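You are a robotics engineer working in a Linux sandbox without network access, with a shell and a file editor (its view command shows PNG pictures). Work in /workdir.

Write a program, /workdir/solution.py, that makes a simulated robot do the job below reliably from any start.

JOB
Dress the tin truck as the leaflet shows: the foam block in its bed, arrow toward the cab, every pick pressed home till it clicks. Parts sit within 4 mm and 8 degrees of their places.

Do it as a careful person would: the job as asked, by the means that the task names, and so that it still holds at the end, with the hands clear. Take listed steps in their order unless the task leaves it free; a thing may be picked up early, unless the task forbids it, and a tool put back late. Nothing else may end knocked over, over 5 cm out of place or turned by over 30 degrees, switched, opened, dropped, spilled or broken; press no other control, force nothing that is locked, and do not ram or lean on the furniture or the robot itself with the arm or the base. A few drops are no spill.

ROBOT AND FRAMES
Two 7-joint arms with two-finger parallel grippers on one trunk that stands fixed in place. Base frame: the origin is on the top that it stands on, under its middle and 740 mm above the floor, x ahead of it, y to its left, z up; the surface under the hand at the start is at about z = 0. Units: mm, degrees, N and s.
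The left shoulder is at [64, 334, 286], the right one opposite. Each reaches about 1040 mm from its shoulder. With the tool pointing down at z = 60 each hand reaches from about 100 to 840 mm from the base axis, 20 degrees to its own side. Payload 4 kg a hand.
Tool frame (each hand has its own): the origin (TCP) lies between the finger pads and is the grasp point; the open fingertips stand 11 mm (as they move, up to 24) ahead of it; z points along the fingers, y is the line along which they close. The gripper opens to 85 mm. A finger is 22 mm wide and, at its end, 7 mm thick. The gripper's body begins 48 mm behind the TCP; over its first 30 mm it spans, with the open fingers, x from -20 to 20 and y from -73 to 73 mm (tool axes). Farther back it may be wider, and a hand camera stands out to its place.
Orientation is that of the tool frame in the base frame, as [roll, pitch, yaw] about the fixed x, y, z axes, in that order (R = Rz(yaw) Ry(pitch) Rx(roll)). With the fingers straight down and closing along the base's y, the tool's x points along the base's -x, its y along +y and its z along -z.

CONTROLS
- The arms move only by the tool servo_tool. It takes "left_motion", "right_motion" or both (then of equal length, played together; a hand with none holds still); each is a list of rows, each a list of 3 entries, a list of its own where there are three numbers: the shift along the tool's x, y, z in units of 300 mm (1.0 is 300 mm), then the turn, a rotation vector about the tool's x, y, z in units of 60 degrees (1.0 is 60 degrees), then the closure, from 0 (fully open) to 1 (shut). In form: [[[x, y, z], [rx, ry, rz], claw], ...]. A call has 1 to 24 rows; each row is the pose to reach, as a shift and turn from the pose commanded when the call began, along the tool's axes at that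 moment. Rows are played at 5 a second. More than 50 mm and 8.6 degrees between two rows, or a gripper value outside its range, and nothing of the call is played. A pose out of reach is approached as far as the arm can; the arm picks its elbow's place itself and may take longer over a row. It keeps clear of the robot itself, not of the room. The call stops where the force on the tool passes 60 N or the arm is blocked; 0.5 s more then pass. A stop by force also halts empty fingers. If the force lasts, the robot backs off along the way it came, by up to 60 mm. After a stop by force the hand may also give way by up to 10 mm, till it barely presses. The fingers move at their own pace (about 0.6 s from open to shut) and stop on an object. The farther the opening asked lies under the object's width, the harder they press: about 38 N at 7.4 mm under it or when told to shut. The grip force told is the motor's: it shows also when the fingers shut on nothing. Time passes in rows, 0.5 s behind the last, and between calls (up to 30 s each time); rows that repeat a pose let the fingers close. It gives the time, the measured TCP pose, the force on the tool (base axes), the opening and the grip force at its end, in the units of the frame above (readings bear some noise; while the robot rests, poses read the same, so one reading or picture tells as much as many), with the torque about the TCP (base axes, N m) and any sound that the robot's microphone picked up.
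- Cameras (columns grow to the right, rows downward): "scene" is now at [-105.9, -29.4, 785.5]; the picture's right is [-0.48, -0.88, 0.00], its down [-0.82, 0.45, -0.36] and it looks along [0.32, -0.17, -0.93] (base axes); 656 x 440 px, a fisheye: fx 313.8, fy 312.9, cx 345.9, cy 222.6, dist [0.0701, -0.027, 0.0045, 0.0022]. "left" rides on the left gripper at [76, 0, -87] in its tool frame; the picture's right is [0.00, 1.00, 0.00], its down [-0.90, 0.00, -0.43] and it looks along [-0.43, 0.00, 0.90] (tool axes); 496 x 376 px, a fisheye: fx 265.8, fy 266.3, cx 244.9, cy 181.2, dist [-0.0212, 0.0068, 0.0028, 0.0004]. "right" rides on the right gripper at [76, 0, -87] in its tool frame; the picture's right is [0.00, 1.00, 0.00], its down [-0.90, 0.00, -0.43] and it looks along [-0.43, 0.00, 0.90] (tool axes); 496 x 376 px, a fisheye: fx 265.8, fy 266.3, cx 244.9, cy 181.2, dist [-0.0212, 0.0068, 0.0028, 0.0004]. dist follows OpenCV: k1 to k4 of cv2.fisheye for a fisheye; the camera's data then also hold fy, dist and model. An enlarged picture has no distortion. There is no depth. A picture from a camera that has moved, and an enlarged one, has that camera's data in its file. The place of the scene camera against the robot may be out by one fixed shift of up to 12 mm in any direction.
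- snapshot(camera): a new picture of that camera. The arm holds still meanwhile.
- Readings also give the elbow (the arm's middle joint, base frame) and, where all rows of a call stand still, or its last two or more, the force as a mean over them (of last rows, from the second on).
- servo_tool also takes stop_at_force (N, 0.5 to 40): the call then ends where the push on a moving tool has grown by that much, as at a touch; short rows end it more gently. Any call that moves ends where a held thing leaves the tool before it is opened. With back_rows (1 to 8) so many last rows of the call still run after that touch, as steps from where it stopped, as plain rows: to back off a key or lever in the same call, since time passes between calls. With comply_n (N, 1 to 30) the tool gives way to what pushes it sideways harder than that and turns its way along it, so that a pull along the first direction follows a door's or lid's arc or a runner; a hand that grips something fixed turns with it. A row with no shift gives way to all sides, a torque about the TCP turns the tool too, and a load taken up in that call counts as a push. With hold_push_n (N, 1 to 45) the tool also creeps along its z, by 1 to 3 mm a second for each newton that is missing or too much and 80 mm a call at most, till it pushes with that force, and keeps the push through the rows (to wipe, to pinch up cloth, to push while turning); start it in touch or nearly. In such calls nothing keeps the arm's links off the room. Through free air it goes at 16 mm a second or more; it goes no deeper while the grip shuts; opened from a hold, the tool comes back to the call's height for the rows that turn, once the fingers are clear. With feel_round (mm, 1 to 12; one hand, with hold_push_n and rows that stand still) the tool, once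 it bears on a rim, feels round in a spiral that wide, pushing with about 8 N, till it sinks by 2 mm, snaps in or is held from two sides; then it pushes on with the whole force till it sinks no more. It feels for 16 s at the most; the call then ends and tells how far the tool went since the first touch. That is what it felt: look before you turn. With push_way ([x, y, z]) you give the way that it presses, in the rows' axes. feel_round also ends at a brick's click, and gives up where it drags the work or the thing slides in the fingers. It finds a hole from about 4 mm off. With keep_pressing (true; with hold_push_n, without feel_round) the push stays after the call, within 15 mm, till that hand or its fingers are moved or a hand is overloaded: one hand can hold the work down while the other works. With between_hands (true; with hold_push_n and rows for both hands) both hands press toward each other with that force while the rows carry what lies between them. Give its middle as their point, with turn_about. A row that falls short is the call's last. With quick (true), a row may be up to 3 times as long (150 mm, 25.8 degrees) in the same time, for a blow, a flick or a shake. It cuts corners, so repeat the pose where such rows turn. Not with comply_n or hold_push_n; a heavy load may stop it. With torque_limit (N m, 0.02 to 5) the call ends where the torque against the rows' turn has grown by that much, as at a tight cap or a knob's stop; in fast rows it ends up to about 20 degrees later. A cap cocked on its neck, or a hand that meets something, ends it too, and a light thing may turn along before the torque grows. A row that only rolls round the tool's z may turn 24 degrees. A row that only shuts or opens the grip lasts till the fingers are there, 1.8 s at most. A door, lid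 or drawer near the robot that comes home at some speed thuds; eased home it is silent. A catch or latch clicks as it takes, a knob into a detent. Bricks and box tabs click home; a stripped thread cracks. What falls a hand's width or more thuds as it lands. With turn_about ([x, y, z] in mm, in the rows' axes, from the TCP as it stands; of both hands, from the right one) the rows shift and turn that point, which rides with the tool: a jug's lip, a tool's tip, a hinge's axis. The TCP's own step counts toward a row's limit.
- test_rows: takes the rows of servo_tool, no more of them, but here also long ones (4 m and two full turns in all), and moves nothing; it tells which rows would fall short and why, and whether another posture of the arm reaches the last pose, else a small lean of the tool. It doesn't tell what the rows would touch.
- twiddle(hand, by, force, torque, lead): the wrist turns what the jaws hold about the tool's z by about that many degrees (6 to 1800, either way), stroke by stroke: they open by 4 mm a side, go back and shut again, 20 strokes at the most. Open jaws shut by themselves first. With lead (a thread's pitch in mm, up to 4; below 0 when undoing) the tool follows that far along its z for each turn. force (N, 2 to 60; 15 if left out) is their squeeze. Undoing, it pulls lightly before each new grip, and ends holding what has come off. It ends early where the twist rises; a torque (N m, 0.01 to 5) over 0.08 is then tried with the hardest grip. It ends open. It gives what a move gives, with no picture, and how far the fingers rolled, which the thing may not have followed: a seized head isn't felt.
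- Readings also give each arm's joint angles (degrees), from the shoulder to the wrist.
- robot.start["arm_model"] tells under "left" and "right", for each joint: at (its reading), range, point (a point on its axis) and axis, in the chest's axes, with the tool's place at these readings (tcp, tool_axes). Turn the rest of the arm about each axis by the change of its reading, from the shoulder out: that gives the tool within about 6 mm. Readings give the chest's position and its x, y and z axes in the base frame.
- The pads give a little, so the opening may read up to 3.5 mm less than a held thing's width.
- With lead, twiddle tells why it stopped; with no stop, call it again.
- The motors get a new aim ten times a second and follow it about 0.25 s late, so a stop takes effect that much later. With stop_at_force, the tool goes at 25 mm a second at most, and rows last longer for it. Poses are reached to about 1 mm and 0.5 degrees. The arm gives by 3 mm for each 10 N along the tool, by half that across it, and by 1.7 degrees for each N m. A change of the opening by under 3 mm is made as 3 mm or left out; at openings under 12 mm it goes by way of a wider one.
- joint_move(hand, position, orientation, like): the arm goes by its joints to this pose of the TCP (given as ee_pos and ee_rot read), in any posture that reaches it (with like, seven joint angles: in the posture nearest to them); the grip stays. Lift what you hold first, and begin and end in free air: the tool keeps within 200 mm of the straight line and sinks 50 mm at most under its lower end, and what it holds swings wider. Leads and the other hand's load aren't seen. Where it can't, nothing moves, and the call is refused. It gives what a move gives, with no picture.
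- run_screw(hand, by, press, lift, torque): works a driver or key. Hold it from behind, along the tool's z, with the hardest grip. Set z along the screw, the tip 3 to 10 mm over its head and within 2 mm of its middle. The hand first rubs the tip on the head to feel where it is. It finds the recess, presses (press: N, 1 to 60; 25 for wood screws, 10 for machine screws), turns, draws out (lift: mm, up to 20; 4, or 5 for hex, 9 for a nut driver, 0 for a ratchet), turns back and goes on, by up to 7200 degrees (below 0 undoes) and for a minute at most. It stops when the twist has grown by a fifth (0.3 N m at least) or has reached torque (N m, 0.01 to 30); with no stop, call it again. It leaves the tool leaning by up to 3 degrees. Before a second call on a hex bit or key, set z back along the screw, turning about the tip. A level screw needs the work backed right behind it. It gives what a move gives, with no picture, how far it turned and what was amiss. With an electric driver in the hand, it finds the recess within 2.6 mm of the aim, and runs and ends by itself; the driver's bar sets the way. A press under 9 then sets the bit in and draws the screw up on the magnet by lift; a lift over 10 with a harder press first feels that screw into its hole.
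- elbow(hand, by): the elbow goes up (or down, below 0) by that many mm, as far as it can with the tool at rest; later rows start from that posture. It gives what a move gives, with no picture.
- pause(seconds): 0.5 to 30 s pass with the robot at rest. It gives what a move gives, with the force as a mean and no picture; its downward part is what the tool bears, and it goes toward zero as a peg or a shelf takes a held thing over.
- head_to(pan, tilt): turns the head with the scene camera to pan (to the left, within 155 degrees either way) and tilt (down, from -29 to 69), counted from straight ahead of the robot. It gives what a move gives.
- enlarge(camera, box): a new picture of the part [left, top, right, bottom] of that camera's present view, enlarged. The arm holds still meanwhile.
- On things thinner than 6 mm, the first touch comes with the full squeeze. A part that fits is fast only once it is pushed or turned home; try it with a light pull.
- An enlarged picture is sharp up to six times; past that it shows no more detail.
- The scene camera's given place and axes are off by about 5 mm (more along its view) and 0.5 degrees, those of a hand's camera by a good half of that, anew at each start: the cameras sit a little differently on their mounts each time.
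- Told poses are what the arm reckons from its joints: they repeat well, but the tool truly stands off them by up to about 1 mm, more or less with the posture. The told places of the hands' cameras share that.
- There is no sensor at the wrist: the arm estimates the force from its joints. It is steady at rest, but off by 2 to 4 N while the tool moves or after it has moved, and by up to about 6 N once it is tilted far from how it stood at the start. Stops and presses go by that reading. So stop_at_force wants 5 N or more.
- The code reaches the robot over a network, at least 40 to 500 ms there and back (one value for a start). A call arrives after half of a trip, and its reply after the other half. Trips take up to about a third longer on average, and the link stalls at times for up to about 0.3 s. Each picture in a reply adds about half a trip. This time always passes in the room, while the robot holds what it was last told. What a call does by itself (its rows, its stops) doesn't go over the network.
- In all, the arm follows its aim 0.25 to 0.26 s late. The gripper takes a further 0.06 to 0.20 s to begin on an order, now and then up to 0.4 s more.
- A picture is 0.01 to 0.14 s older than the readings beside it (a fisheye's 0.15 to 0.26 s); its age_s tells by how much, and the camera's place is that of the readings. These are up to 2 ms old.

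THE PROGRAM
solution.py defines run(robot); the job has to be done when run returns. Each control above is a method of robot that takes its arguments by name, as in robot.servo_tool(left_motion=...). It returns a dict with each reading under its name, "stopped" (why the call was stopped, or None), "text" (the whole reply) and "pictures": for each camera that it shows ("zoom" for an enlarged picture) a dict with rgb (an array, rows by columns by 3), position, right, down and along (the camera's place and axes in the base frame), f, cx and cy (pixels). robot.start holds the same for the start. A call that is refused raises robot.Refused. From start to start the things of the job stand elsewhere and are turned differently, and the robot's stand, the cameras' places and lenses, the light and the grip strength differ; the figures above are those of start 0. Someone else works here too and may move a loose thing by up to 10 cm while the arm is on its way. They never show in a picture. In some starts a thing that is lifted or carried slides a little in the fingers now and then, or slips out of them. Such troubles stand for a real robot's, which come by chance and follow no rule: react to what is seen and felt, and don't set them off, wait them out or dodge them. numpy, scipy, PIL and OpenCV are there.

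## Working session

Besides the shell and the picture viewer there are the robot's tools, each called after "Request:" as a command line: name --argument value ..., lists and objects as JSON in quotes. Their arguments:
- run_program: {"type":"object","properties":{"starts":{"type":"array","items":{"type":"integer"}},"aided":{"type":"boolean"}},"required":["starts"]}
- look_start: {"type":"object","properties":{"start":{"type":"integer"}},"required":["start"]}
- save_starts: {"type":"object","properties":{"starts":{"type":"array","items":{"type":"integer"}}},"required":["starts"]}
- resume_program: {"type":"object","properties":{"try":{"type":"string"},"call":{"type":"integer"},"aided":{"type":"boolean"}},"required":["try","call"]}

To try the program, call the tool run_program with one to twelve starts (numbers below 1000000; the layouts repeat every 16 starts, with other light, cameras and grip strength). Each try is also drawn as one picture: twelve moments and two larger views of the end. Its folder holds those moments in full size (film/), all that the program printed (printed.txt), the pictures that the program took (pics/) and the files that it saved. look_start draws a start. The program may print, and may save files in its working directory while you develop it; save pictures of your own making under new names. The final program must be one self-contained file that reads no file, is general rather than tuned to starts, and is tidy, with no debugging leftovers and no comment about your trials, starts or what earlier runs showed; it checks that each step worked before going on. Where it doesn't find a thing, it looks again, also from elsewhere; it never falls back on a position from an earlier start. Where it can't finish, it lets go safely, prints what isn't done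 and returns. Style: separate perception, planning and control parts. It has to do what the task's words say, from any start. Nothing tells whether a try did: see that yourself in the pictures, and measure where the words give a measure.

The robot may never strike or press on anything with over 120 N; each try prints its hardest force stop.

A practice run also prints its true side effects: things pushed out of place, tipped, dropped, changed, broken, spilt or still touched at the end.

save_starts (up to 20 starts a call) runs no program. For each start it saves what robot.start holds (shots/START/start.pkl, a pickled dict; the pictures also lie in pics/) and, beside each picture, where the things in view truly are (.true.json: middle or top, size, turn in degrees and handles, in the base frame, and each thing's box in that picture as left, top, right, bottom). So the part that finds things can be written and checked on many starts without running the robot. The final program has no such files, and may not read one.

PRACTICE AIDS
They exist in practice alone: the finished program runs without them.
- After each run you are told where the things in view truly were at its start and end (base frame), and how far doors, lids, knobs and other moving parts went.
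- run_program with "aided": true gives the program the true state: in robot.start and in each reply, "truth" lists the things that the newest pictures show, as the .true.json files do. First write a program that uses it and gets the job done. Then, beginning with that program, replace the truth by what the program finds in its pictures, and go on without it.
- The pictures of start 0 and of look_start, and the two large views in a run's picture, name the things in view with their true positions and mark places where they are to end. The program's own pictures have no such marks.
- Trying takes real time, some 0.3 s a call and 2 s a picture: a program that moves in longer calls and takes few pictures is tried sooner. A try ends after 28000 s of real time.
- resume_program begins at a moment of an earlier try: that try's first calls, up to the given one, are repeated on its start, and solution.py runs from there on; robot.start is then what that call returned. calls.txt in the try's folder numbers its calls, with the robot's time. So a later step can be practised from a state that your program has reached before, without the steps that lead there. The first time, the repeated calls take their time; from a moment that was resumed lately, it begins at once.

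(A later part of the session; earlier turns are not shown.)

```bash
cd /workdir && cat src/54_grips* src/60_control* src/62_moves*
```

```text
# =============================================================================
# Planning: how to take a pick, pass it between the hands, and bring it to its hole
# =============================================================================

STAND_OFF, LIFT = 55.0, 70.0
HANDOVER_COST = 6.0
MEETING_SPOTS = np.array([(x, y, z) for x, z in ((170, 230), (200, 320), (330, 330)) for y in (-130, 0, 110)], float)


@dataclass(eq=False)
class Grip:
    """A way to hold a pick."""
    part: str             # "head" or "stem"
    tool: np.ndarray      # the tool's pose in the pick's frame
    width: float          # of what lies between the fingers
    opening: float        # of the fingers as they come
    bite: float           # how far the fingertips reach past the middle of that
    cost: float

    @property
    def release(self):
        """The opening that lets the pick go."""
        return max(self.width + 6, 14)


@dataclass(eq=False)
class Taking:
    hand: str
    grip: Grip
    departure: np.ndarray    # the shifts that bring the pick clear
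    cost: float


@dataclass(eq=False)
class Insertion:
    frame: np.ndarray        # of the pick when it is home
    short: float             # how far short of home the fingers let it go
    cost: float


def make_grip(part, height, lean, roll, width, opening, bite, cost):
    """The hand leans from the pick's axis toward its x; at a lean above zero the camera is on the tip's side."""
    tool = turn(Z, roll) @ shift(height * Z) @ turn(Y, lean) @ turn(X, 180) @ shift((bite - fingertip(width)) * Z)
    return Grip(part, tool, width, opening, bite, cost)


def spun(grip, rolls):
    return [replace(grip, tool=tool) for tool in turn(Z, rolls) @ grip.tool]


@functools.lru_cache(maxsize=None)
def planting_grips(kind):
    """Grips on the head from which the tip can be seen and guided."""
    if kind.flat:
        return [make_grip("head", kind.top - (13 if kind is SIGN else 22), lean, roll, kind.girth, 24, 9,
                          abs(lean - 10) / 25) for lean in (-30, -15, 0, 15, 30, 45) for roll in (0, 180)]
    return [make_grip("head", kind.head, lean, 0, kind.girth, kind.girth + 14, 9, abs(lean - 28) / 12)
            for lean in (18, 28, 38, 48)]


@functools.lru_cache(maxsize=None)
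def passing_grips(kind):
    """Grips, at one roll, that serve to hand a pick on."""
    grips = [make_grip("stem", height, lean, 0, 5, opening, 10,
                       abs(abs(lean) - 90) / 30 + 0.5 * (height < 0 and kind.flat) + 2 * (opening < 20))
             for height in kind.bare for lean in (-110, -90, -70, 70, 90, 110) for opening in (22, 14)]
    grips = [grip for grip in grips if ball_room(place_balls(grip.tool, hand_balls(grip.width)),
                                                 kind.balls[np.abs(kind.balls[:, 3] - 2.5) + np.abs(kind.balls[:, 0]) > 0]) > 0]
    if not kind.flat:
        grips += [make_grip("head", kind.head, lean, 0, kind.girth, kind.girth + spare, 10, 0.5 + 2 * (spare < 10))
                  for lean in (-135, -115, -90, -65, -35, 0, 65, 90, 115, 135) for spare in (14, 8)]
    return grips


def grips_on(pick):
    """All grips on a pick, among them those whose fingers close along a level line."""
    kind, up = pick.kind, pick.frame[2, :3]
    rolls = ROLLS + np.degrees(np.arctan2(up[1], up[0]))
    grips = [turned for grip in passing_grips(kind) for turned in spun(grip, rolls)]
    return grips + [turned for grip in planting_grips(kind) for turned in ([grip] if kind.flat else spun(grip, rolls))]


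def backed(tools, distances):
    """The tool poses drawn back along their fingers, as (pose, distance)."""
    return tools[..., None, :, :] @ shift(-np.outer(distances, Z))


def departures(world, pick):
    """Ways, as shifts, along which a pick comes clear: straight up, or first a stretch over the table."""
    heading = np.degrees(np.arctan2(pick.frame[1, 2], pick.frame[0, 2]))
    sides = turn(Z, heading + np.array([0, 180, 90, 270, 45, 135, 225, 315]))[:, :3, 0]
    stretches = [0 * Z] + [side * length + 1.5 * Z for length in (20, 45, 80, 120, 170) for side in sides]
    ways = np.array([np.vstack([np.linspace(0 * Z, stretch, 9), np.linspace(stretch, stretch + LIFT * Z, 7)[1:]])
                     for stretch in stretches])
    gaps = world.gaps(place_balls(shift(ways), pick.balls), 10, table=False)
    scrape = np.maximum(0, np.minimum(gaps[:, :1], 0) - gaps).max((1, 2))
    costs = 0.03 * np.linalg.norm(stretches, axis=1) + 0.4 * scrape
    return [(costs[k], ways[k]) for k in np.argsort(costs) if scrape[k] < scrape.min() + 7][:4]


def takings(world, hand, pick):
    """The ways in which a hand can take a pick from where it rests, the cheapest first."""
    found, ways, grips = [], departures(world, pick), grips_on(pick)
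    for width, opening in {(grip.width, grip.opening) for grip in grips}:
        some = np.array([grip for grip in grips if (grip.width, grip.opening) == (width, opening)])
        tools = pick.frame @ np.array([grip.tool for grip in some])
        both = place_balls(tools, np.vstack([hand_balls(width), hand_balls(opening)]))
        back = np.maximum(0, 0.6 - (both[..., 2] - both[..., 3]).min(1)) / np.maximum(-tools[:, 2, 2], 0.05)
        bites = np.array([grip.bite for grip in some]) - back
        tools = tools @ shift(-np.outer(back, Z))
        good = (bites > (1.5 if width < 10 else 7)) & (tools[:, 2, 2] < -0.15)
        some, tools, bites = some[good], tools[good], bites[good]
        good, joints = reachable(world, hand, backed(tools, [0, STAND_OFF]))
        good = good.all(1) & (effort(joints[:, 0], joints[:, 1]) < 1)
        for grip, tool, bite, ends in zip(some[good], tools[good], bites[good], joints[good]):
            room = world.room(place_balls(backed(tool, [0, 10, 22, 36, STAND_OFF]), hand_balls(opening)), 12, False).min()
            if room < 1.5:
                continue
            for toll, way in ways:
                carried = shift(way[2::2]) @ tool
                if (world.room(place_balls(carried, hand_balls(width)), 12, False).min() > 1
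                        and reachable(world, hand, carried[[3, -1]])[0].all()):
                    cost = (grip.cost + toll + 0.5 * max(0, 9 - room) + 0.6 * max(0, 6 - bite)
                            + posture_cost(ends).max() + 2 * (1 + tool[2, 2]) ** 2)
                    grip = replace(grip, tool=inverse(pick.frame) @ tool, bite=bite, cost=0.0)
                    found.append(Taking(hand, grip, way[[8, -1]], cost))
                    break
    return sorted(found, key=lambda taking: taking.cost)


def best_insertion(world, hand, kind, grip, hole, start=None):
    """The best way to bring a pick so held into the hole, or None."""
    if grip.part != "head" or grip.tool[2, 2] > -0.55:
        return None
    frames = hole @ turn(Z, np.array([0.0, 180.0]) if kind.flat else np.arange(0, 360, 7.5))
    good, joints = reachable(world, hand, shift(np.outer([-6, 90], Z)) @ (frames @ grip.tool)[:, None], 6.0)
    good = good.all(1) & (effort(joints[:, 0], joints[:, 1]) < 1)
    frames, joints, best = frames[good], joints[good], None
    for depth, toll in [(kind.foot, 0)] if kind.flat else [(21, 0), (17, 0.5), (14, 1.5), (11, 4)]:
        tools = shift((kind.foot - depth) * Z) @ frames @ grip.tool
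        coming = place_balls(shift(np.outer([0, 10, 22, 36, 55, 80], Z)) @ tools[:, None], hand_balls(grip.width))
        going = place_balls(backed(tools, [0, 10, 22, 36]), hand_balls(grip.release))
        room = world.room(np.concatenate([coming, going], 1), 10).min(1)
        costs = toll + 0.7 * np.maximum(0, 6 - room) + posture_cost(joints).max(1)
        if start is not None:
            costs += 0.2 * effort(start, joints[:, 0])
        for k in np.flatnonzero(room > 0.5):
            if best is None or costs[k] < best.cost:
                best = Insertion(frames[k], kind.foot - depth, costs[k])
    return best


def pressing_poses(kind, hole):
    """Tool poses whose fingertips rest on a round pick that is home, their costs, and the fingers' gap."""
    gap = 22 if kind in (CREAM, PINK) else 0
    leans = np.array([0.0, -8, 8])
    tools = turn(Z, ROLLS)[:, None] @ turn(Y, leans) @ turn(X, 180)
    return hole @ shift(kind.head * Z) @ tools @ shift((kind.head - kind.top - fingertip(gap)) * Z), np.abs(leans), gap


def handover_room(giver, takers):
    """The room between two hands on one pick while the second comes and the first goes, for each taker's grip."""
    tools, taker = np.array([grip.tool for grip in takers]), takers[0]
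    going = place_balls(backed(giver.tool, [0, 15, 35]), hand_balls(giver.release + 4))
    giving = np.vstack([place_balls(giver.tool, hand_balls(giver.width)), *going])
    taking = np.vstack([hand_balls(taker.width),
                        *place_balls(shift(-np.outer([0, 15, 35], Z)), hand_balls(taker.opening))])
    fingers = World(balls={"giver": giving[giving[:, 3] < 12]}).room(place_balls(tools, taking[taking[:, 3] < 12]), 12, False)
    return np.minimum(fingers, np.minimum(ball_room(place_balls(tools, taking[taking[:, 3] >= 12]), giving),
                                          ball_room(place_balls(tools, taking), giving[giving[:, 3] >= 12])))


def find_meeting(world, hand, kind, giver, taker, starts):
    """The pick's frame at which the other hand can best take it over, or None. `starts` are the arms' joints."""
    frames = shift(MEETING_SPOTS)[:, None] @ attitudes(120, 18, 360) @ shift(-kind.head * Z)
    frames = frames.reshape(-1, 4, 4)
    frames = frames[((frames @ giver.tool)[:, 2, 2] < 0.2) & ((frames @ taker.tool)[:, 2, 2] < 0.2)]
    for side, grip in ((hand, giver), (OTHER[hand], taker)):
        frames = frames[joint_room(posture(side, frames @ grip.tool)) > 10]
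    costs = 0.006 * frames[:, 2, 3]
    for side, grip in ((hand, giver), (OTHER[hand], taker)):
        joints = posture(side, frames @ grip.tool)
        costs += 0.4 * effort(starts[side], joints) + posture_cost(joints) + (frames @ grip.tool @ CAMERA_MOUNT)[:, 2, 2]
    order = np.argsort(costs)[:600]
    for part in np.array_split(frames[order], 10):
        arms, good = [], np.ones(len(part), bool)
        for side, grip in ((hand, giver), (OTHER[hand], taker)):
            tools = backed(part @ grip.tool, [0, STAND_OFF + 20])
            reach, joints = reachable(world, side, tools, 8.0, 30.0)
            hands = place_balls(tools, hand_balls(grip.opening))
            good &= reach.all(1) & (effort(joints[:, 0], joints[:, 1]) < 1) & (world.room(hands).min(1) > 35)
            arms.append((arm_balls(side, joints[:, 0])[1], hands[:, 0]))
        (links, gripper), (other_links, other_gripper) = arms
        good &= ball_room(links, np.concatenate([other_links, other_gripper], 1)) > 30
        good &= (ball_room(gripper, other_links) > 30) & (world.room(place_balls(part, kind.balls)) > 35)
        if good.any():
            return part[good.argmax()]
    return None


class Relay:
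    """Finds the chain of grips that leads from a pick's first grip to its hole."""

    def __init__(self, world, kind, hole, starts):
        self.world, self.kind, self.hole, self.starts = world, kind, hole, starts
        self.last = {}
        for hand in HANDS:
            ways = [(grip, best_insertion(world, hand, kind, grip, hole)) for grip in planting_grips(kind)]
            self.last[hand] = [replace(grip, cost=grip.cost + way.cost) for grip, way in ways if way]

    def takers(self, giver, grips, rolls):
        """Those of the grips, at their best rolls, that can take over from `giver`; the cheapest first."""
        found = []
        for grip in grips:
            turned = spun(grip, rolls)
            room = handover_room(giver, turned)
            spread = angle_between(giver.tool[:3, 2], np.array([other.tool[:3, 2] for other in turned]))
            costs = grip.cost + HANDOVER_COST + 0.4 * np.maximum(0, 12 - room) + 0.03 * np.abs(spread - 105)
            found += [replace(turned[k], cost=costs[k]) for k in np.argsort(costs + 99 * (room < 3))[:2] if room[k] >= 3]
        return sorted(found, key=lambda grip: grip.cost)

    def chains(self, hand, grip, handovers):
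        """Lists of the grips that may follow `grip` with that many handovers, with their costs."""
        if handovers == 0:
            way = best_insertion(self.world, hand, self.kind, grip, self.hole) if sees_tip(self.kind, grip) else None
            return [(way.cost, [])] if way else []
        if handovers == 1:
            rolls = np.zeros(1) if self.kind.flat else ROLLS
            return [(taker.cost, [taker]) for taker in self.takers(grip, self.last[OTHER[hand]], rolls)[:4]]
        middles = [middle for middle in passing_grips(self.kind) if middle.cost < 0.6]
        return [(middle.cost + cost, [middle, *rest]) for middle in self.takers(grip, middles, ROLLS[::2])[:4]
                for cost, rest in self.chains(OTHER[hand], middle, 1)[:2]]

    def can_meet(self, hand, grips):
        for giver, taker in zip(grips, grips[1:]):
            if find_meeting(self.world, hand, self.kind, giver, taker, self.starts) is None:
                return False
            hand = OTHER[hand]
        return True

    def best(self, options):
        """The best of some takings, and the grips that follow it."""
        best = (np.inf, None, None)
        for handovers in range(3):
            hopeful = [option for option in options if option.cost + handovers * HANDOVER_COST < best[0]]
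            chains = [(option.cost + cost, option, rest) for option in hopeful[:(40, 12, 4)[handovers]]
                      for cost, rest in self.chains(option.hand, option.grip, handovers)]
            for cost, option, rest in sorted(chains, key=lambda chain: chain[0])[:8]:
                if cost < best[0] and self.can_meet(option.hand, [option.grip, *rest]):
                    best = (cost, option, rest)
        if best[1] is None:
            raise Setback(f"no way to bring the {self.kind.name} to its hole")
        return best


def sees_tip(kind, grip):
    """Whether a grip leaves the stem in the view of the hand's own camera."""
    eye = (grip.tool @ CAMERA_MOUNT)[:3, 3]
    return kind.flat or angle_between(eye - kind.head * Z, Z) > 50
# =============================================================================
# Control: the arms, the grippers and the cameras
# =============================================================================

class Arms:
    """Moves the robot and keeps its latest readings."""

    ROW_MM, ROW_DEGREES, ROWS_PER_CALL = 46.0, 8.0, 20

    def __init__(self, robot):
        self.robot, self.reading, self.sounds = robot, dict(robot.start), []
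        self.claw = {hand: 0.0 for hand in HANDS}
        self.load = {hand: np.zeros((0, 4)) for hand in HANDS}    # what each hand carries, as balls
        self.cameras = {hand: Camera(hand) for hand in HANDS}
        self.lenses = {hand: Picture(robot.start["pictures"][hand], self.cameras[hand], None) for hand in HANDS}
        self.mounts = {hand: inverse(self.tool(hand)) @ self.lenses[hand].told for hand in HANDS}

    def call(self, control, **arguments):
        try:
            reply = getattr(self.robot, control)(**arguments)
        except self.robot.Refused as refusal:
            raise Setback(f"{control} was refused: {refusal}") from refusal
        self.reading.update(reply)
        if reply.get("heard"):
            self.sounds.append(str(reply["heard"]))
        return reply

    def has_heard(self, sound):
        return any(sound in heard for heard in self.sounds)

    def tool(self, hand):
        rotation = Rotation.from_euler("xyz", self.reading[hand + "_ee_rot"], degrees=True)
        return pose(rotation.as_matrix(), self.reading[hand + "_ee_pos"])

    def joints(self, hand):
        return np.array(self.reading[hand + "_joint angles"], float)

    def plain_joints(self, hand):
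        """The elbow-up posture that the arm's present one stands for."""
        plain, true = posture(hand, self.tool(hand)), self.joints(hand)
        plain[4:] += 360 * np.round((true[4:] - plain[4:]) / 360)
        return plain

    def gap(self, hand):
        return float(self.reading[hand + "_finger_gap"])

    def force(self, hand):
        return np.array(self.reading[hand + "_wrist_force"], float)

    def balls(self, hand):
        """The gripper and its load, in the tool frame."""
        return np.vstack([hand_balls(round(self.gap(hand))), self.load[hand]])

    def body(self, hand, loaded=True):
        """The arm and its gripper, in the base frame."""
        gripper = self.balls(hand) if loaded else hand_balls(round(self.gap(hand)))
        return np.vstack([arm_balls(hand, self.joints(hand))[1], place_balls(self.tool(hand), gripper)])

    def eye(self, hand):
        return (self.tool(hand) @ self.mounts[hand])[:3, 3]

    def play(self, hand, tools, **options):
        """One row for each tool pose. Tells whether the call was stopped."""
        steps = inverse(self.tool(hand)) @ np.asarray(tools)
        turns = Rotation.from_matrix(steps[:, :3, :3]).as_rotvec(degrees=True)
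        rows = [[(step[:3, 3] / 300).tolist(), (vector / 60).tolist(), self.claw[hand]]
                for step, vector in zip(steps, turns)]
        return bool(self.call("servo_tool", **{hand + "_motion": rows}, **options)["stopped"])

    def follow(self, hand, way, row_mm=ROW_MM, **options):
        """Follow closely spaced tool poses. Tells whether the move was stopped."""
        distance, angle = apart(way[:-1], way[1:])
        progress = np.append(0, np.cumsum(np.maximum(distance / row_mm, angle / self.ROW_DEGREES)))
        marks = np.linspace(0, progress[-1], int(progress[-1] * 1.08) + 2)[1:]
        rows = way[np.minimum(np.searchsorted(progress, marks), len(way) - 1)]
        rows[-1] = way[-1]
        for part in np.array_split(rows, -(-len(rows) // self.ROWS_PER_CALL)):
            if self.play(hand, part, **options):
                return True
            distance, angle = apart(self.tool(hand), part[-1])
            if distance > 12 or angle > 4:
                return True
        return False

    def slide(self, hand, *goals, row_mm=30.0, **options):
        """Go in straight lines through the poses. Tells whether the move was stopped."""
        corners = [self.tool(hand), *goals]
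        way = np.vstack([between(a, b, np.linspace(0, 1, 400)) for a, b in zip(corners, corners[1:])])
        return self.follow(hand, way, row_mm, **options)

    def travel(self, world, hand, goal, row_mm=ROW_MM):
        """Go to a tool pose by a free way."""
        for _ in range(3):
            way = plan_route(world, hand, self.plain_joints(hand), posture(hand, goal), self.balls(hand))
            self.follow(hand, way, row_mm)
            if abs(swivel_of(hand, self.joints(hand))) > 20:
                self.call("elbow", hand=hand, by=200)
            distance, angle = apart(self.tool(hand), goal)
            if distance < 5 and angle < 2:
                return
        raise Setback(f"the {hand} arm did not get to its goal")

    def unwind(self, hand):
        """High above the table, bring an arm that has rolled its upper link over back to the plain posture."""
        if abs(self.joints(hand)[2]) > 45 and self.tool(hand)[2, 3] > 330:
            with contextlib.suppress(Setback):
                self.call("joint_move", hand=hand, position=list(self.reading[hand + "_ee_pos"]),
                          orientation=list(self.reading[hand + "_ee_rot"]),
                          like=posture(hand, self.tool(hand)).tolist())

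    def set_gap(self, hand, gap):
        """Drive the fingers to a gap; tells the gap at which they stop."""
        claw = float(np.clip(1 - gap / FULL_GAP, 0, 1))
        if claw != self.claw[hand]:
            self.claw[hand] = claw
            self.play(hand, [self.tool(hand)] * 2)
        return self.gap(hand)

    def picture(self, hand, box=None):
        """A picture from a hand's camera, or an enlarged part of it."""
        if box is None:
            data = self.call("snapshot", camera=hand)["pictures"][hand]
        else:
            data = self.call("enlarge", camera=hand, box=[int(round(edge)) for edge in box])["pictures"]["zoom"]
        return Picture(data, self.cameras[hand], np.vstack([self.body(side, loaded=False) for side in HANDS]))

    def close_up(self, hand, points, margin):
        """An enlarged picture of some points and a margin round them."""
        lens = self.lenses[hand]
        corners = np.reshape(points, (-1, 1, 3)) + margin * np.vstack([np.eye(3), -np.eye(3)])
        pixels = np.clip(lens.project(corners.reshape(-1, 3), self.tool(hand) @ self.mounts[hand]), 0, lens.size)
        half = np.clip(np.ptp(pixels, axis=0).max(), 60, lens.size.min()) / 2
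        middle = np.clip((pixels.min(0) + pixels.max(0)) / 2, half, lens.size - half)
        return self.picture(hand, [*(middle - half), *(middle + half)])
class Pilot:
    """Moves the two arms through the scene, out of each other's way."""

    def __init__(self, arms, scene):
        self.arms, self.scene = arms, scene

    def world(self, hand):
        """What a hand must keep clear of, the other arm included."""
        return self.scene.world().plus(other=self.arms.body(OTHER[hand]))

    def choose(self, hand, tools, costs, world=None, margin=25.0):
        world = self.scene.world() if world is None else world
        return best_pose(world, hand, self.arms.plain_joints(hand), tools, costs, self.arms.balls(hand), margin)

    def park(self, hand):
        tools = shift(PARKING[hand]) @ frame_along(-directions_round([0, 20], 90), 0 * Z)[:, None] @ turn(Z, ROLLS)
        if np.linalg.norm(self.arms.tool(hand)[:3, 3] - PARKING[hand]) > 10:
            goal, _ = self.choose(hand, tools, 0.0, self.world(hand))
            if goal is None:
                raise NoWay(f"no room to park the {hand} arm")
            self.arms.travel(self.world(hand), hand, goal)
        self.arms.unwind(hand)

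    def go(self, hand, goal, later=(), **options):
        """Bring a hand to a pose; the other arm is parked if it is in the way there or at the `later` poses."""
        tools, links = arm_balls(hand, posture(hand, np.array([goal, *later])))
        needed = np.concatenate([links, place_balls(tools, self.arms.balls(hand))], 1)
        if ball_room(needed, self.arms.body(OTHER[hand])).min() > 40:
            with contextlib.suppress(NoWay):
                return self.arms.travel(self.world(hand), hand, goal, **options)
        try:
            self.park(OTHER[hand])
        except NoWay:
            self.park(hand)
            self.park(OTHER[hand])
        self.arms.travel(self.world(hand), hand, goal, **options)

    def face(self, spot, eyes, costs, hands=HANDS):
        """Bring the camera that can do it best to one of the eyes, looking at `spot`; tells its hand."""
        tools, costs = looking_poses(spot, eyes), np.reshape(costs, (len(eyes), -1))
        hand, (goal, _) = min(((hand, self.choose(hand, tools, costs)) for hand in hands), key=lambda item: item[1][1])
        if goal is None:
            raise NoWay("no place to look from")
        self.go(hand, goal)
        sight = np.linspace(self.arms.eye(hand), spot, 10)
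        if ball_room(np.column_stack([sight, np.linspace(0, 110, 10)]), self.arms.body(OTHER[hand])) < 0:
            self.park(OTHER[hand])
        return hand
```

```bash
cd /workdir && cat src/70_looking* src/72_foam* src/80_job*
```

```text
# =============================================================================
# The job: looking
# =============================================================================

ROUGH, FINE = 2.5, 0.7    # how far a camera may be off before and after its calibration


class Lookout:
    """Takes the pictures that keep the scene up to date."""

    def __init__(self, arms, scene, pilot):
        self.arms, self.scene, self.pilot = arms, scene, pilot

    def overview(self, spot, hands=HANDS, leans=(0, 10, 20, 30)):
        """A whole and an enlarged picture from high above a spot."""
        eyes = eyes_round(spot, leans, [SURVEY_HEIGHT])
        hand = self.pilot.face(spot, eyes, 0.2 * angle_between(eyes - spot, Z), hands)
        return [self.arms.picture(hand), self.arms.picture(hand, SURVEY_BOX)]

    def survey(self):
        """Find the large things, looking again from elsewhere while some are missing; gives the pictures."""
        pictures = []
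        for offset in (0 * Z, np.array([-70.0, 90, 0])):
            for hand, x, y in SURVEY:
                with contextlib.suppress(Setback):
                    pictures += self.overview(np.array([x, y, 0]) + offset, [hand])
                    self.arms.unwind(hand)
            for camera in self.arms.cameras.values():
                own = [picture for picture in pictures if picture.camera is camera and picture.lens is None]
                camera.grey = table_grey(own) if own else camera.grey
            missing = self.scene.read_survey(pictures)
            if not missing:
                break
        if "truck" in missing or "foam" in missing:
            raise Setback("not found: " + ", ".join(missing))
        return pictures

    def foam_picture(self, hand, margin=22.0):
        return self.arms.close_up(hand, place(self.scene.frames["foam"], HOLES), margin)

    def look_at_foam(self, hands=HANDS):
        """Locate the foam by its rings from above; gives the hand, the picture and the rings."""
        earlier = []
        for _ in range(3):
            spot = place(self.scene.frames["foam"], 95 * Z)
            eyes = eyes_round(spot, (0, 12, 24), (240, 320))
            hand = self.pilot.face(spot, eyes, 0.15 * angle_between(eyes - spot, Z) + 6 * sameness(spot, eyes, earlier, 20), hands)
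            picture = self.foam_picture(hand, 35)
            found = locate_foam(picture, self.scene.frames["foam"], self.scene.free_holes())
            if found:
                self.scene.move_foam(found[0])
                return hand, picture, found[1]
            earlier.append(picture.eye)
            rough = find_foam(self.overview(spot * (1, 1, 0), [hand]))
            if rough is not None and not self.scene.home:
                self.scene.frames["foam"] = shift(self.scene.frames["foam"][2, 3] * Z) @ rough
        raise Setback("the foam's holes are not in sight")

    def calibrate(self, hands):
        """Calibrate the camera of one of the hands on the foam; tells which."""
        hand, *first = self.look_at_foam(hands)
        sightings, turns = [tuple(first)], [self.arms.tool(hand)]
        while len(sightings) < 4 and len(turns) < 7:
            foam = self.scene.frames["foam"]
            spot = place(foam, 95 * Z)
            eyes = eyes_round(spot, (15, 30, 42), (220, 300))
            turned = np.min([apart(looking_poses(spot, eyes), tool)[1] for tool in turns], 0)
            costs = (12 * hidden_share(self.scene.world(), eyes, place(foam, HOLES + Z))
                     + 6 * sameness(spot, eyes, [picture.eye for picture, _ in sightings], 50))
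            self.pilot.face(spot, eyes, costs[:, None] + 0.1 * np.maximum(0, 75 - turned), [hand])
            turns.append(self.arms.tool(hand))
            picture = self.foam_picture(hand)
            rings = find_rings(picture, foam, 10)
            if len(rings) >= 6 and fit_foam([(picture, rings)], foam)[1] < 0.3:
                sightings.append((picture, rings))
        foam, miss = calibrate(sightings, self.scene.frames["foam"])
        if miss > 1.5:
            self.arms.cameras[hand].mount = np.eye(4)
            raise Setback("the views of the foam disagree")
        self.scene.move_foam(foam)
        return hand

    def look_at_bed(self, hand):
        """Measure the truck's frame by the rim of its bed."""
        for _ in range(3):
            truck, pictures = self.scene.frames["truck"], []
            spot = place(truck, BED_FLOOR * (1, 1, 0) + BED_RIM["height"] * Z)
            for side in (-1, 1):
                eyes = eyes_round(spot, (0, 10, 20), (230,))
                wanted = place(truck, (-15, 70 * side, 220)) + spot - truck[:3, 3]
                self.pilot.face(spot, eyes, 0.05 * np.linalg.norm(eyes - wanted, axis=1), [hand])
                pictures.append(self.arms.close_up(hand, spot + 80 * directions_round([90], 90), 45))
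            truck, match = fit_truck(pictures, truck)
            if match > 0.06:
                self.scene.frames["truck"] = truck
                return
            truck = find_truck(sum((self.overview(spot * (1, 1, 0) + y * Y) for y in (0, 200)), []), self.scene.table)
            self.scene.frames["truck"] = self.scene.frames["truck"] if truck is None else truck
        raise Setback("the truck's bed is not in sight")

    def hideouts(self):
        """Spots at which picks escape the view from above, each with the way from which to look and its lean."""
        frames, spots = self.scene.frames, []
        for name, height, places in (("square rack", 90, [(0, 0, 0, 1), (0, 0, 1, -1)]),
                                     ("truck", 20, [(-217, 0, -1, 0), (217, 0, 1, 0)]),
                                     ("long rack", 80, [(-110, 0, -1, 1), (110, 0, 1, 1)]),
                                     ("truck", 20, [(x, 90 * side, 0, side) for side in (-1, 1) for x in (-110, 110)])):
            spots += [(place(frames[name], (x, y, height)), frames[name][:3, :3] @ unit((dx, dy, 0)))
                      for x, y, dx, dy in places if name in frames]
        return spots

    def look_aslant(self, spot, side):
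        eyes = eyes_round(spot, (35, 45, 55), (330, 420), 15)
        wanted = spot + 330 * unit(side + Z)
        costs = 0.08 * angle_between(eyes - spot, wanted - spot) + 8 * hidden_share(self.scene.fixtures(), eyes, spot[None])
        return self.arms.close_up(self.pilot.face(spot, eyes, costs), spot, 150)

    def search(self, kinds, pictures=(), near=None):
        """Look for picks until the kinds are all found: near a spot, from above, and then from the sides."""
        pictures = list(pictures)
        above = [np.array([x, y, 0.0]) for _, x, y in SURVEY] if not pictures else []
        if near is not None:
            above = [near * (1, 1, 0), *sorted(above, key=lambda spot: np.linalg.norm(spot - near))]
        looks = [functools.partial(self.overview, spot) for spot in above]
        looks += [lambda place=place: [self.look_aslant(*place)] for place in self.hideouts()]
        doubtful = []
        for look in [list] * bool(pictures) + looks:
            with contextlib.suppress(NoWay):
                pictures += look()
            wanted = [kind for kind in self.scene.missing() if kind in kinds]
            found = self.scene.find(wanted, pictures, ROUGH)
            self.scene.loose += [pick for pick in found if pick.score > SURE]
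            doubtful = [pick for pick in found if pick.score <= SURE]
            if not any(kind in kinds for kind in self.scene.missing()):
                return
        self.scene.loose += doubtful

    def examine(self, pick):
        """Measure a loose pick from several sides; gives it anew, with the pictures."""
        kind, pictures, hands, best = pick.kind, [], HANDS, pick
        for count in range(1, 6):
            eyes = eyes_round(best.middle, (0, 20, 35, 50, 62), (230, 350))
            costs = pick_view_costs(self.scene.world(pick), best, eyes, [picture.eye for picture in pictures])
            hands = [self.pilot.face(best.middle, eyes, costs, hands)]
            pictures.append(self.arms.close_up(hands[0], place(best.frame, [kind.tip, kind.top * Z]), 50))
            if count == 1:
                continue
            fits = [resting_pick(kind, best.frame, pictures, self.scene.fixtures(), FINE)]
            if fits[0].score < CLEAR:
                fits += self.scene.find([kind], pictures, FINE, pick)
            fit = max(fits, key=lambda fit: fit.score)
            best = fit if fit.score > LIKELY else best
            if fit.score > (CLEAR if count < 3 else SURE) and fit.spread < 2.5 or fit.score < UNSEEN:
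                break
        self.scene.loose.remove(pick)
        if fit.score < LIKELY + 0.04:
            raise Lost(f"the {kind.name} is not where it was seen", pick.middle)
        fit.frame = shift(max(0, (fit.balls[:, 3] - fit.balls[:, 2]).max()) * Z) @ fit.frame
        self.scene.loose.append(fit)
        return fit, pictures

    def pick_picture(self, hand, pick, margin=28.0):
        return self.arms.close_up(hand, place(pick.frame, [pick.kind.tip, pick.kind.top * Z]), margin)

    def follow_foam(self, hand):
        """Correct the foam's frame by the rings that a hand's camera sees from where it is."""
        foam, picture = self.scene.frames["foam"], self.foam_picture(hand, 15)
        for reach in (5, 13):
            rings = find_rings(picture, foam, reach, self.scene.free_holes())
            if rings:
                foam, miss = fit_foam([(picture, rings)], foam, (4, 4, 0.3, 0.1, 0.1, 0.6))
                if miss < 0.5:
                    self.scene.move_foam(foam)
                    return True
        return False
# =============================================================================
# The job: the foam block
# =============================================================================

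RIDGE_GRIPS = shift(112 * Z) @ turn(Z, np.array([0.0, 180.0])) @ turn(X, 180)
RIDGE_WIDTH, RIDGE_OPENING, RIDGE_SQUEEZE = 38, 62, 22
FOAM_BALLS = np.vstack([grid(np.linspace(-66, 66, 7), np.linspace(-38.5, 38.5, 4), [15, 42, 70], [15]),
                        grid(np.linspace(-24, 66, 5), [0], [95], [18])])


class Loader:
    """Puts the foam into the truck's bed."""

    def __init__(self, arms, scene, pilot, lookout):
        self.arms, self.scene, self.pilot, self.lookout = arms, scene, pilot, lookout

    def bed(self):
        return self.scene.frames["truck"] @ shift(BED_FLOOR)

    def in_bed(self):
        distance, angle = apart(self.scene.frames["foam"], self.bed())
        return distance < 4 and angle < 4

    def choose_grip(self, hand):
        world, start = self.scene.world().without("foam"), self.arms.plain_joints(hand)
        ends = np.array([self.scene.frames["foam"], self.bed()])
        tools = backed(ends @ RIDGE_GRIPS[:, None], [0, 60, 130])
        good, joints = reachable(world, hand, tools)
        room = world.room(place_balls(tools, hand_balls(RIDGE_OPENING))).min((1, 2))
        costs = (effort(start, joints[:, 0, 2]) + effort(joints[:, 0, 2], joints[:, 1, 2]) + np.maximum(0, 15 - room)
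                 + np.where(good.all((1, 2)) & (room > 1), 0, np.inf))
        if not np.isfinite(costs.min()):
            raise NoWay("no way to carry the foam")
        return RIDGE_GRIPS[costs.argmin()]

    def foam_in_view(self, hand, foam, reach):
        """The foam's frame as the hand's camera sees it from near by, or None."""
        picture = self.arms.close_up(hand, place(foam, HOLES), 20)
        rings = find_rings(picture, foam, reach)
        if len(rings) < 5:
            return None
        foam, miss = fit_foam([(picture, rings)], foam)
        return foam if miss < 0.4 else None

    def take(self, hand):
        """Lift the foam by its ridge; gives the tool's pose in the foam's frame."""
        arms, grip = self.arms, self.choose_grip(hand)
        arms.set_gap(hand, RIDGE_OPENING)
        self.pilot.go(hand, self.scene.frames["foam"] @ grip @ shift(-70 * Z))
        foam = self.foam_in_view(hand, self.scene.frames["foam"], 10)
        if foam is None:
            raise Setback("the foam is not where it was seen")
        if arms.slide(hand, foam @ grip @ shift(-40 * Z)) or arms.slide(hand, foam @ grip, stop_at_force=12):
            arms.slide(hand, foam @ grip @ shift(-70 * Z))
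            raise Setback("the hand met something over the foam")
        grip = inverse(foam) @ arms.tool(hand)
        if not RIDGE_SQUEEZE + 1 < arms.set_gap(hand, RIDGE_SQUEEZE) < RIDGE_WIDTH + 3:
            self.let_go(hand)
            raise Setback("the fingers missed the foam's ridge")
        del self.scene.frames["foam"]
        arms.load[hand] = place_balls(inverse(grip), FOAM_BALLS)
        arms.slide(hand, shift(50 * Z) @ arms.tool(hand), row_mm=12)
        return grip

    def let_go(self, hand):
        self.arms.set_gap(hand, RIDGE_OPENING)
        self.arms.load[hand] = np.zeros((0, 4))
        self.arms.slide(hand, shift(70 * Z) @ self.arms.tool(hand))

    def measure_grip(self, hand, grip):
        tool = self.arms.tool(hand)
        foam = self.foam_in_view(hand, tool @ inverse(grip), 12) if self.arms.gap(hand) > RIDGE_SQUEEZE + 1 else None
        if foam is None:
            raise Setback("the foam has slipped")
        return inverse(foam) @ tool

    def lower(self, hand, grip):
        """Lower the foam into the bed, feeling for the rim."""
        arms, bed = self.arms, self.bed()
        self.pilot.go(hand, bed @ shift((-25, 0, 105)) @ grip, row_mm=30)
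        for aside in (0 * X, -2 * X, 2 * X, -3 * Y, 3 * Y):
            grip = self.measure_grip(hand, grip)
            arms.slide(hand, bed @ shift(aside - 4 * X + 100 * Z) @ grip, bed @ shift(aside + 88 * Z) @ grip, row_mm=10)
            if not arms.slide(hand, bed @ shift(aside + 66 * Z) @ grip, row_mm=2, stop_at_force=7):
                arms.slide(hand, bed @ shift(8 * Z) @ grip, row_mm=5, stop_at_force=12)
                arms.slide(hand, bed @ shift(-3 * Z) @ grip, row_mm=2, stop_at_force=7)
                if (arms.tool(hand) @ inverse(grip))[2, 3] < bed[2, 3] + 12:
                    return
            arms.slide(hand, bed @ shift(aside + 100 * Z) @ grip, row_mm=10)
        raise Setback("the foam does not go into the bed")

    def load(self, hand):
        """One go at it. If that fails, the foam is set down where it was taken."""
        origin = self.scene.frames["foam"]
        grip = self.take(hand)
        try:
            self.lower(hand, grip)
        except Setback:
            if self.arms.gap(hand) > RIDGE_SQUEEZE + 1:
                self.pilot.go(hand, shift(50 * Z) @ origin @ grip, row_mm=30)
                self.arms.slide(hand, shift(-3 * Z) @ origin @ grip, stop_at_force=7)
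            raise
        finally:
            self.scene.frames["foam"] = self.arms.tool(hand) @ inverse(grip)
            self.let_go(hand)
# =============================================================================
# The job
# =============================================================================

def attempt(step, tries):
    """Do a step, again after each setback; tells whether it worked in the end."""
    for _ in range(tries):
        try:
            step()
            return True
        except Setback as setback:
            print("setback:", setback)
    return False


class Job:
    def __init__(self, robot):
        self.arms, self.scene = Arms(robot), Scene()
        self.pilot = Pilot(self.arms, self.scene)
        self.lookout = Lookout(self.arms, self.scene, self.pilot)
        self.loader = Loader(self.arms, self.scene, self.pilot, self.lookout)
        self.planter = Planter(self.arms, self.scene, self.pilot, self.lookout)
        self.carrier = None

    def look_round(self):
        pictures = self.lookout.survey()
        self.carrier = self.lookout.calibrate(HANDS)
        foam = self.scene.frames["foam"]
        self.scene.read_survey(pictures)
        self.scene.frames["foam"] = foam
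        self.lookout.search(self.scene.missing(), pictures)

    def load_foam(self):
        self.lookout.look_at_bed(self.carrier)
        self.lookout.look_at_foam([self.carrier])
        if not self.loader.in_bed():
            self.loader.load(self.carrier)
            self.lookout.look_at_foam([self.carrier])
        if not self.loader.in_bed():
            raise Setback("the foam does not sit right in the bed")
        self.scene.loaded = True

    def plant(self, index):
        try:
            self.planter.plant(index)
        except Lost as loss:
            print("setback:", loss)
            if self.planter.hand is not None:
                self.planter.let_go()
            self.lookout.search([LEAFLET[index][0]], near=loss.spot)
            raise Setback("looked for it anew") from loss

    def do(self):
        if attempt(self.look_round, 2) and attempt(self.load_foam, 4):
            attempt(lambda: self.lookout.calibrate([OTHER[self.carrier]]), 2)
            for index in range(len(LEAFLET)):
                attempt(functools.partial(self.plant, index), 6)
        for hand in HANDS:
            attempt(functools.partial(self.pilot.park, hand), 2)


def run(robot):
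    Job(robot).do()
```

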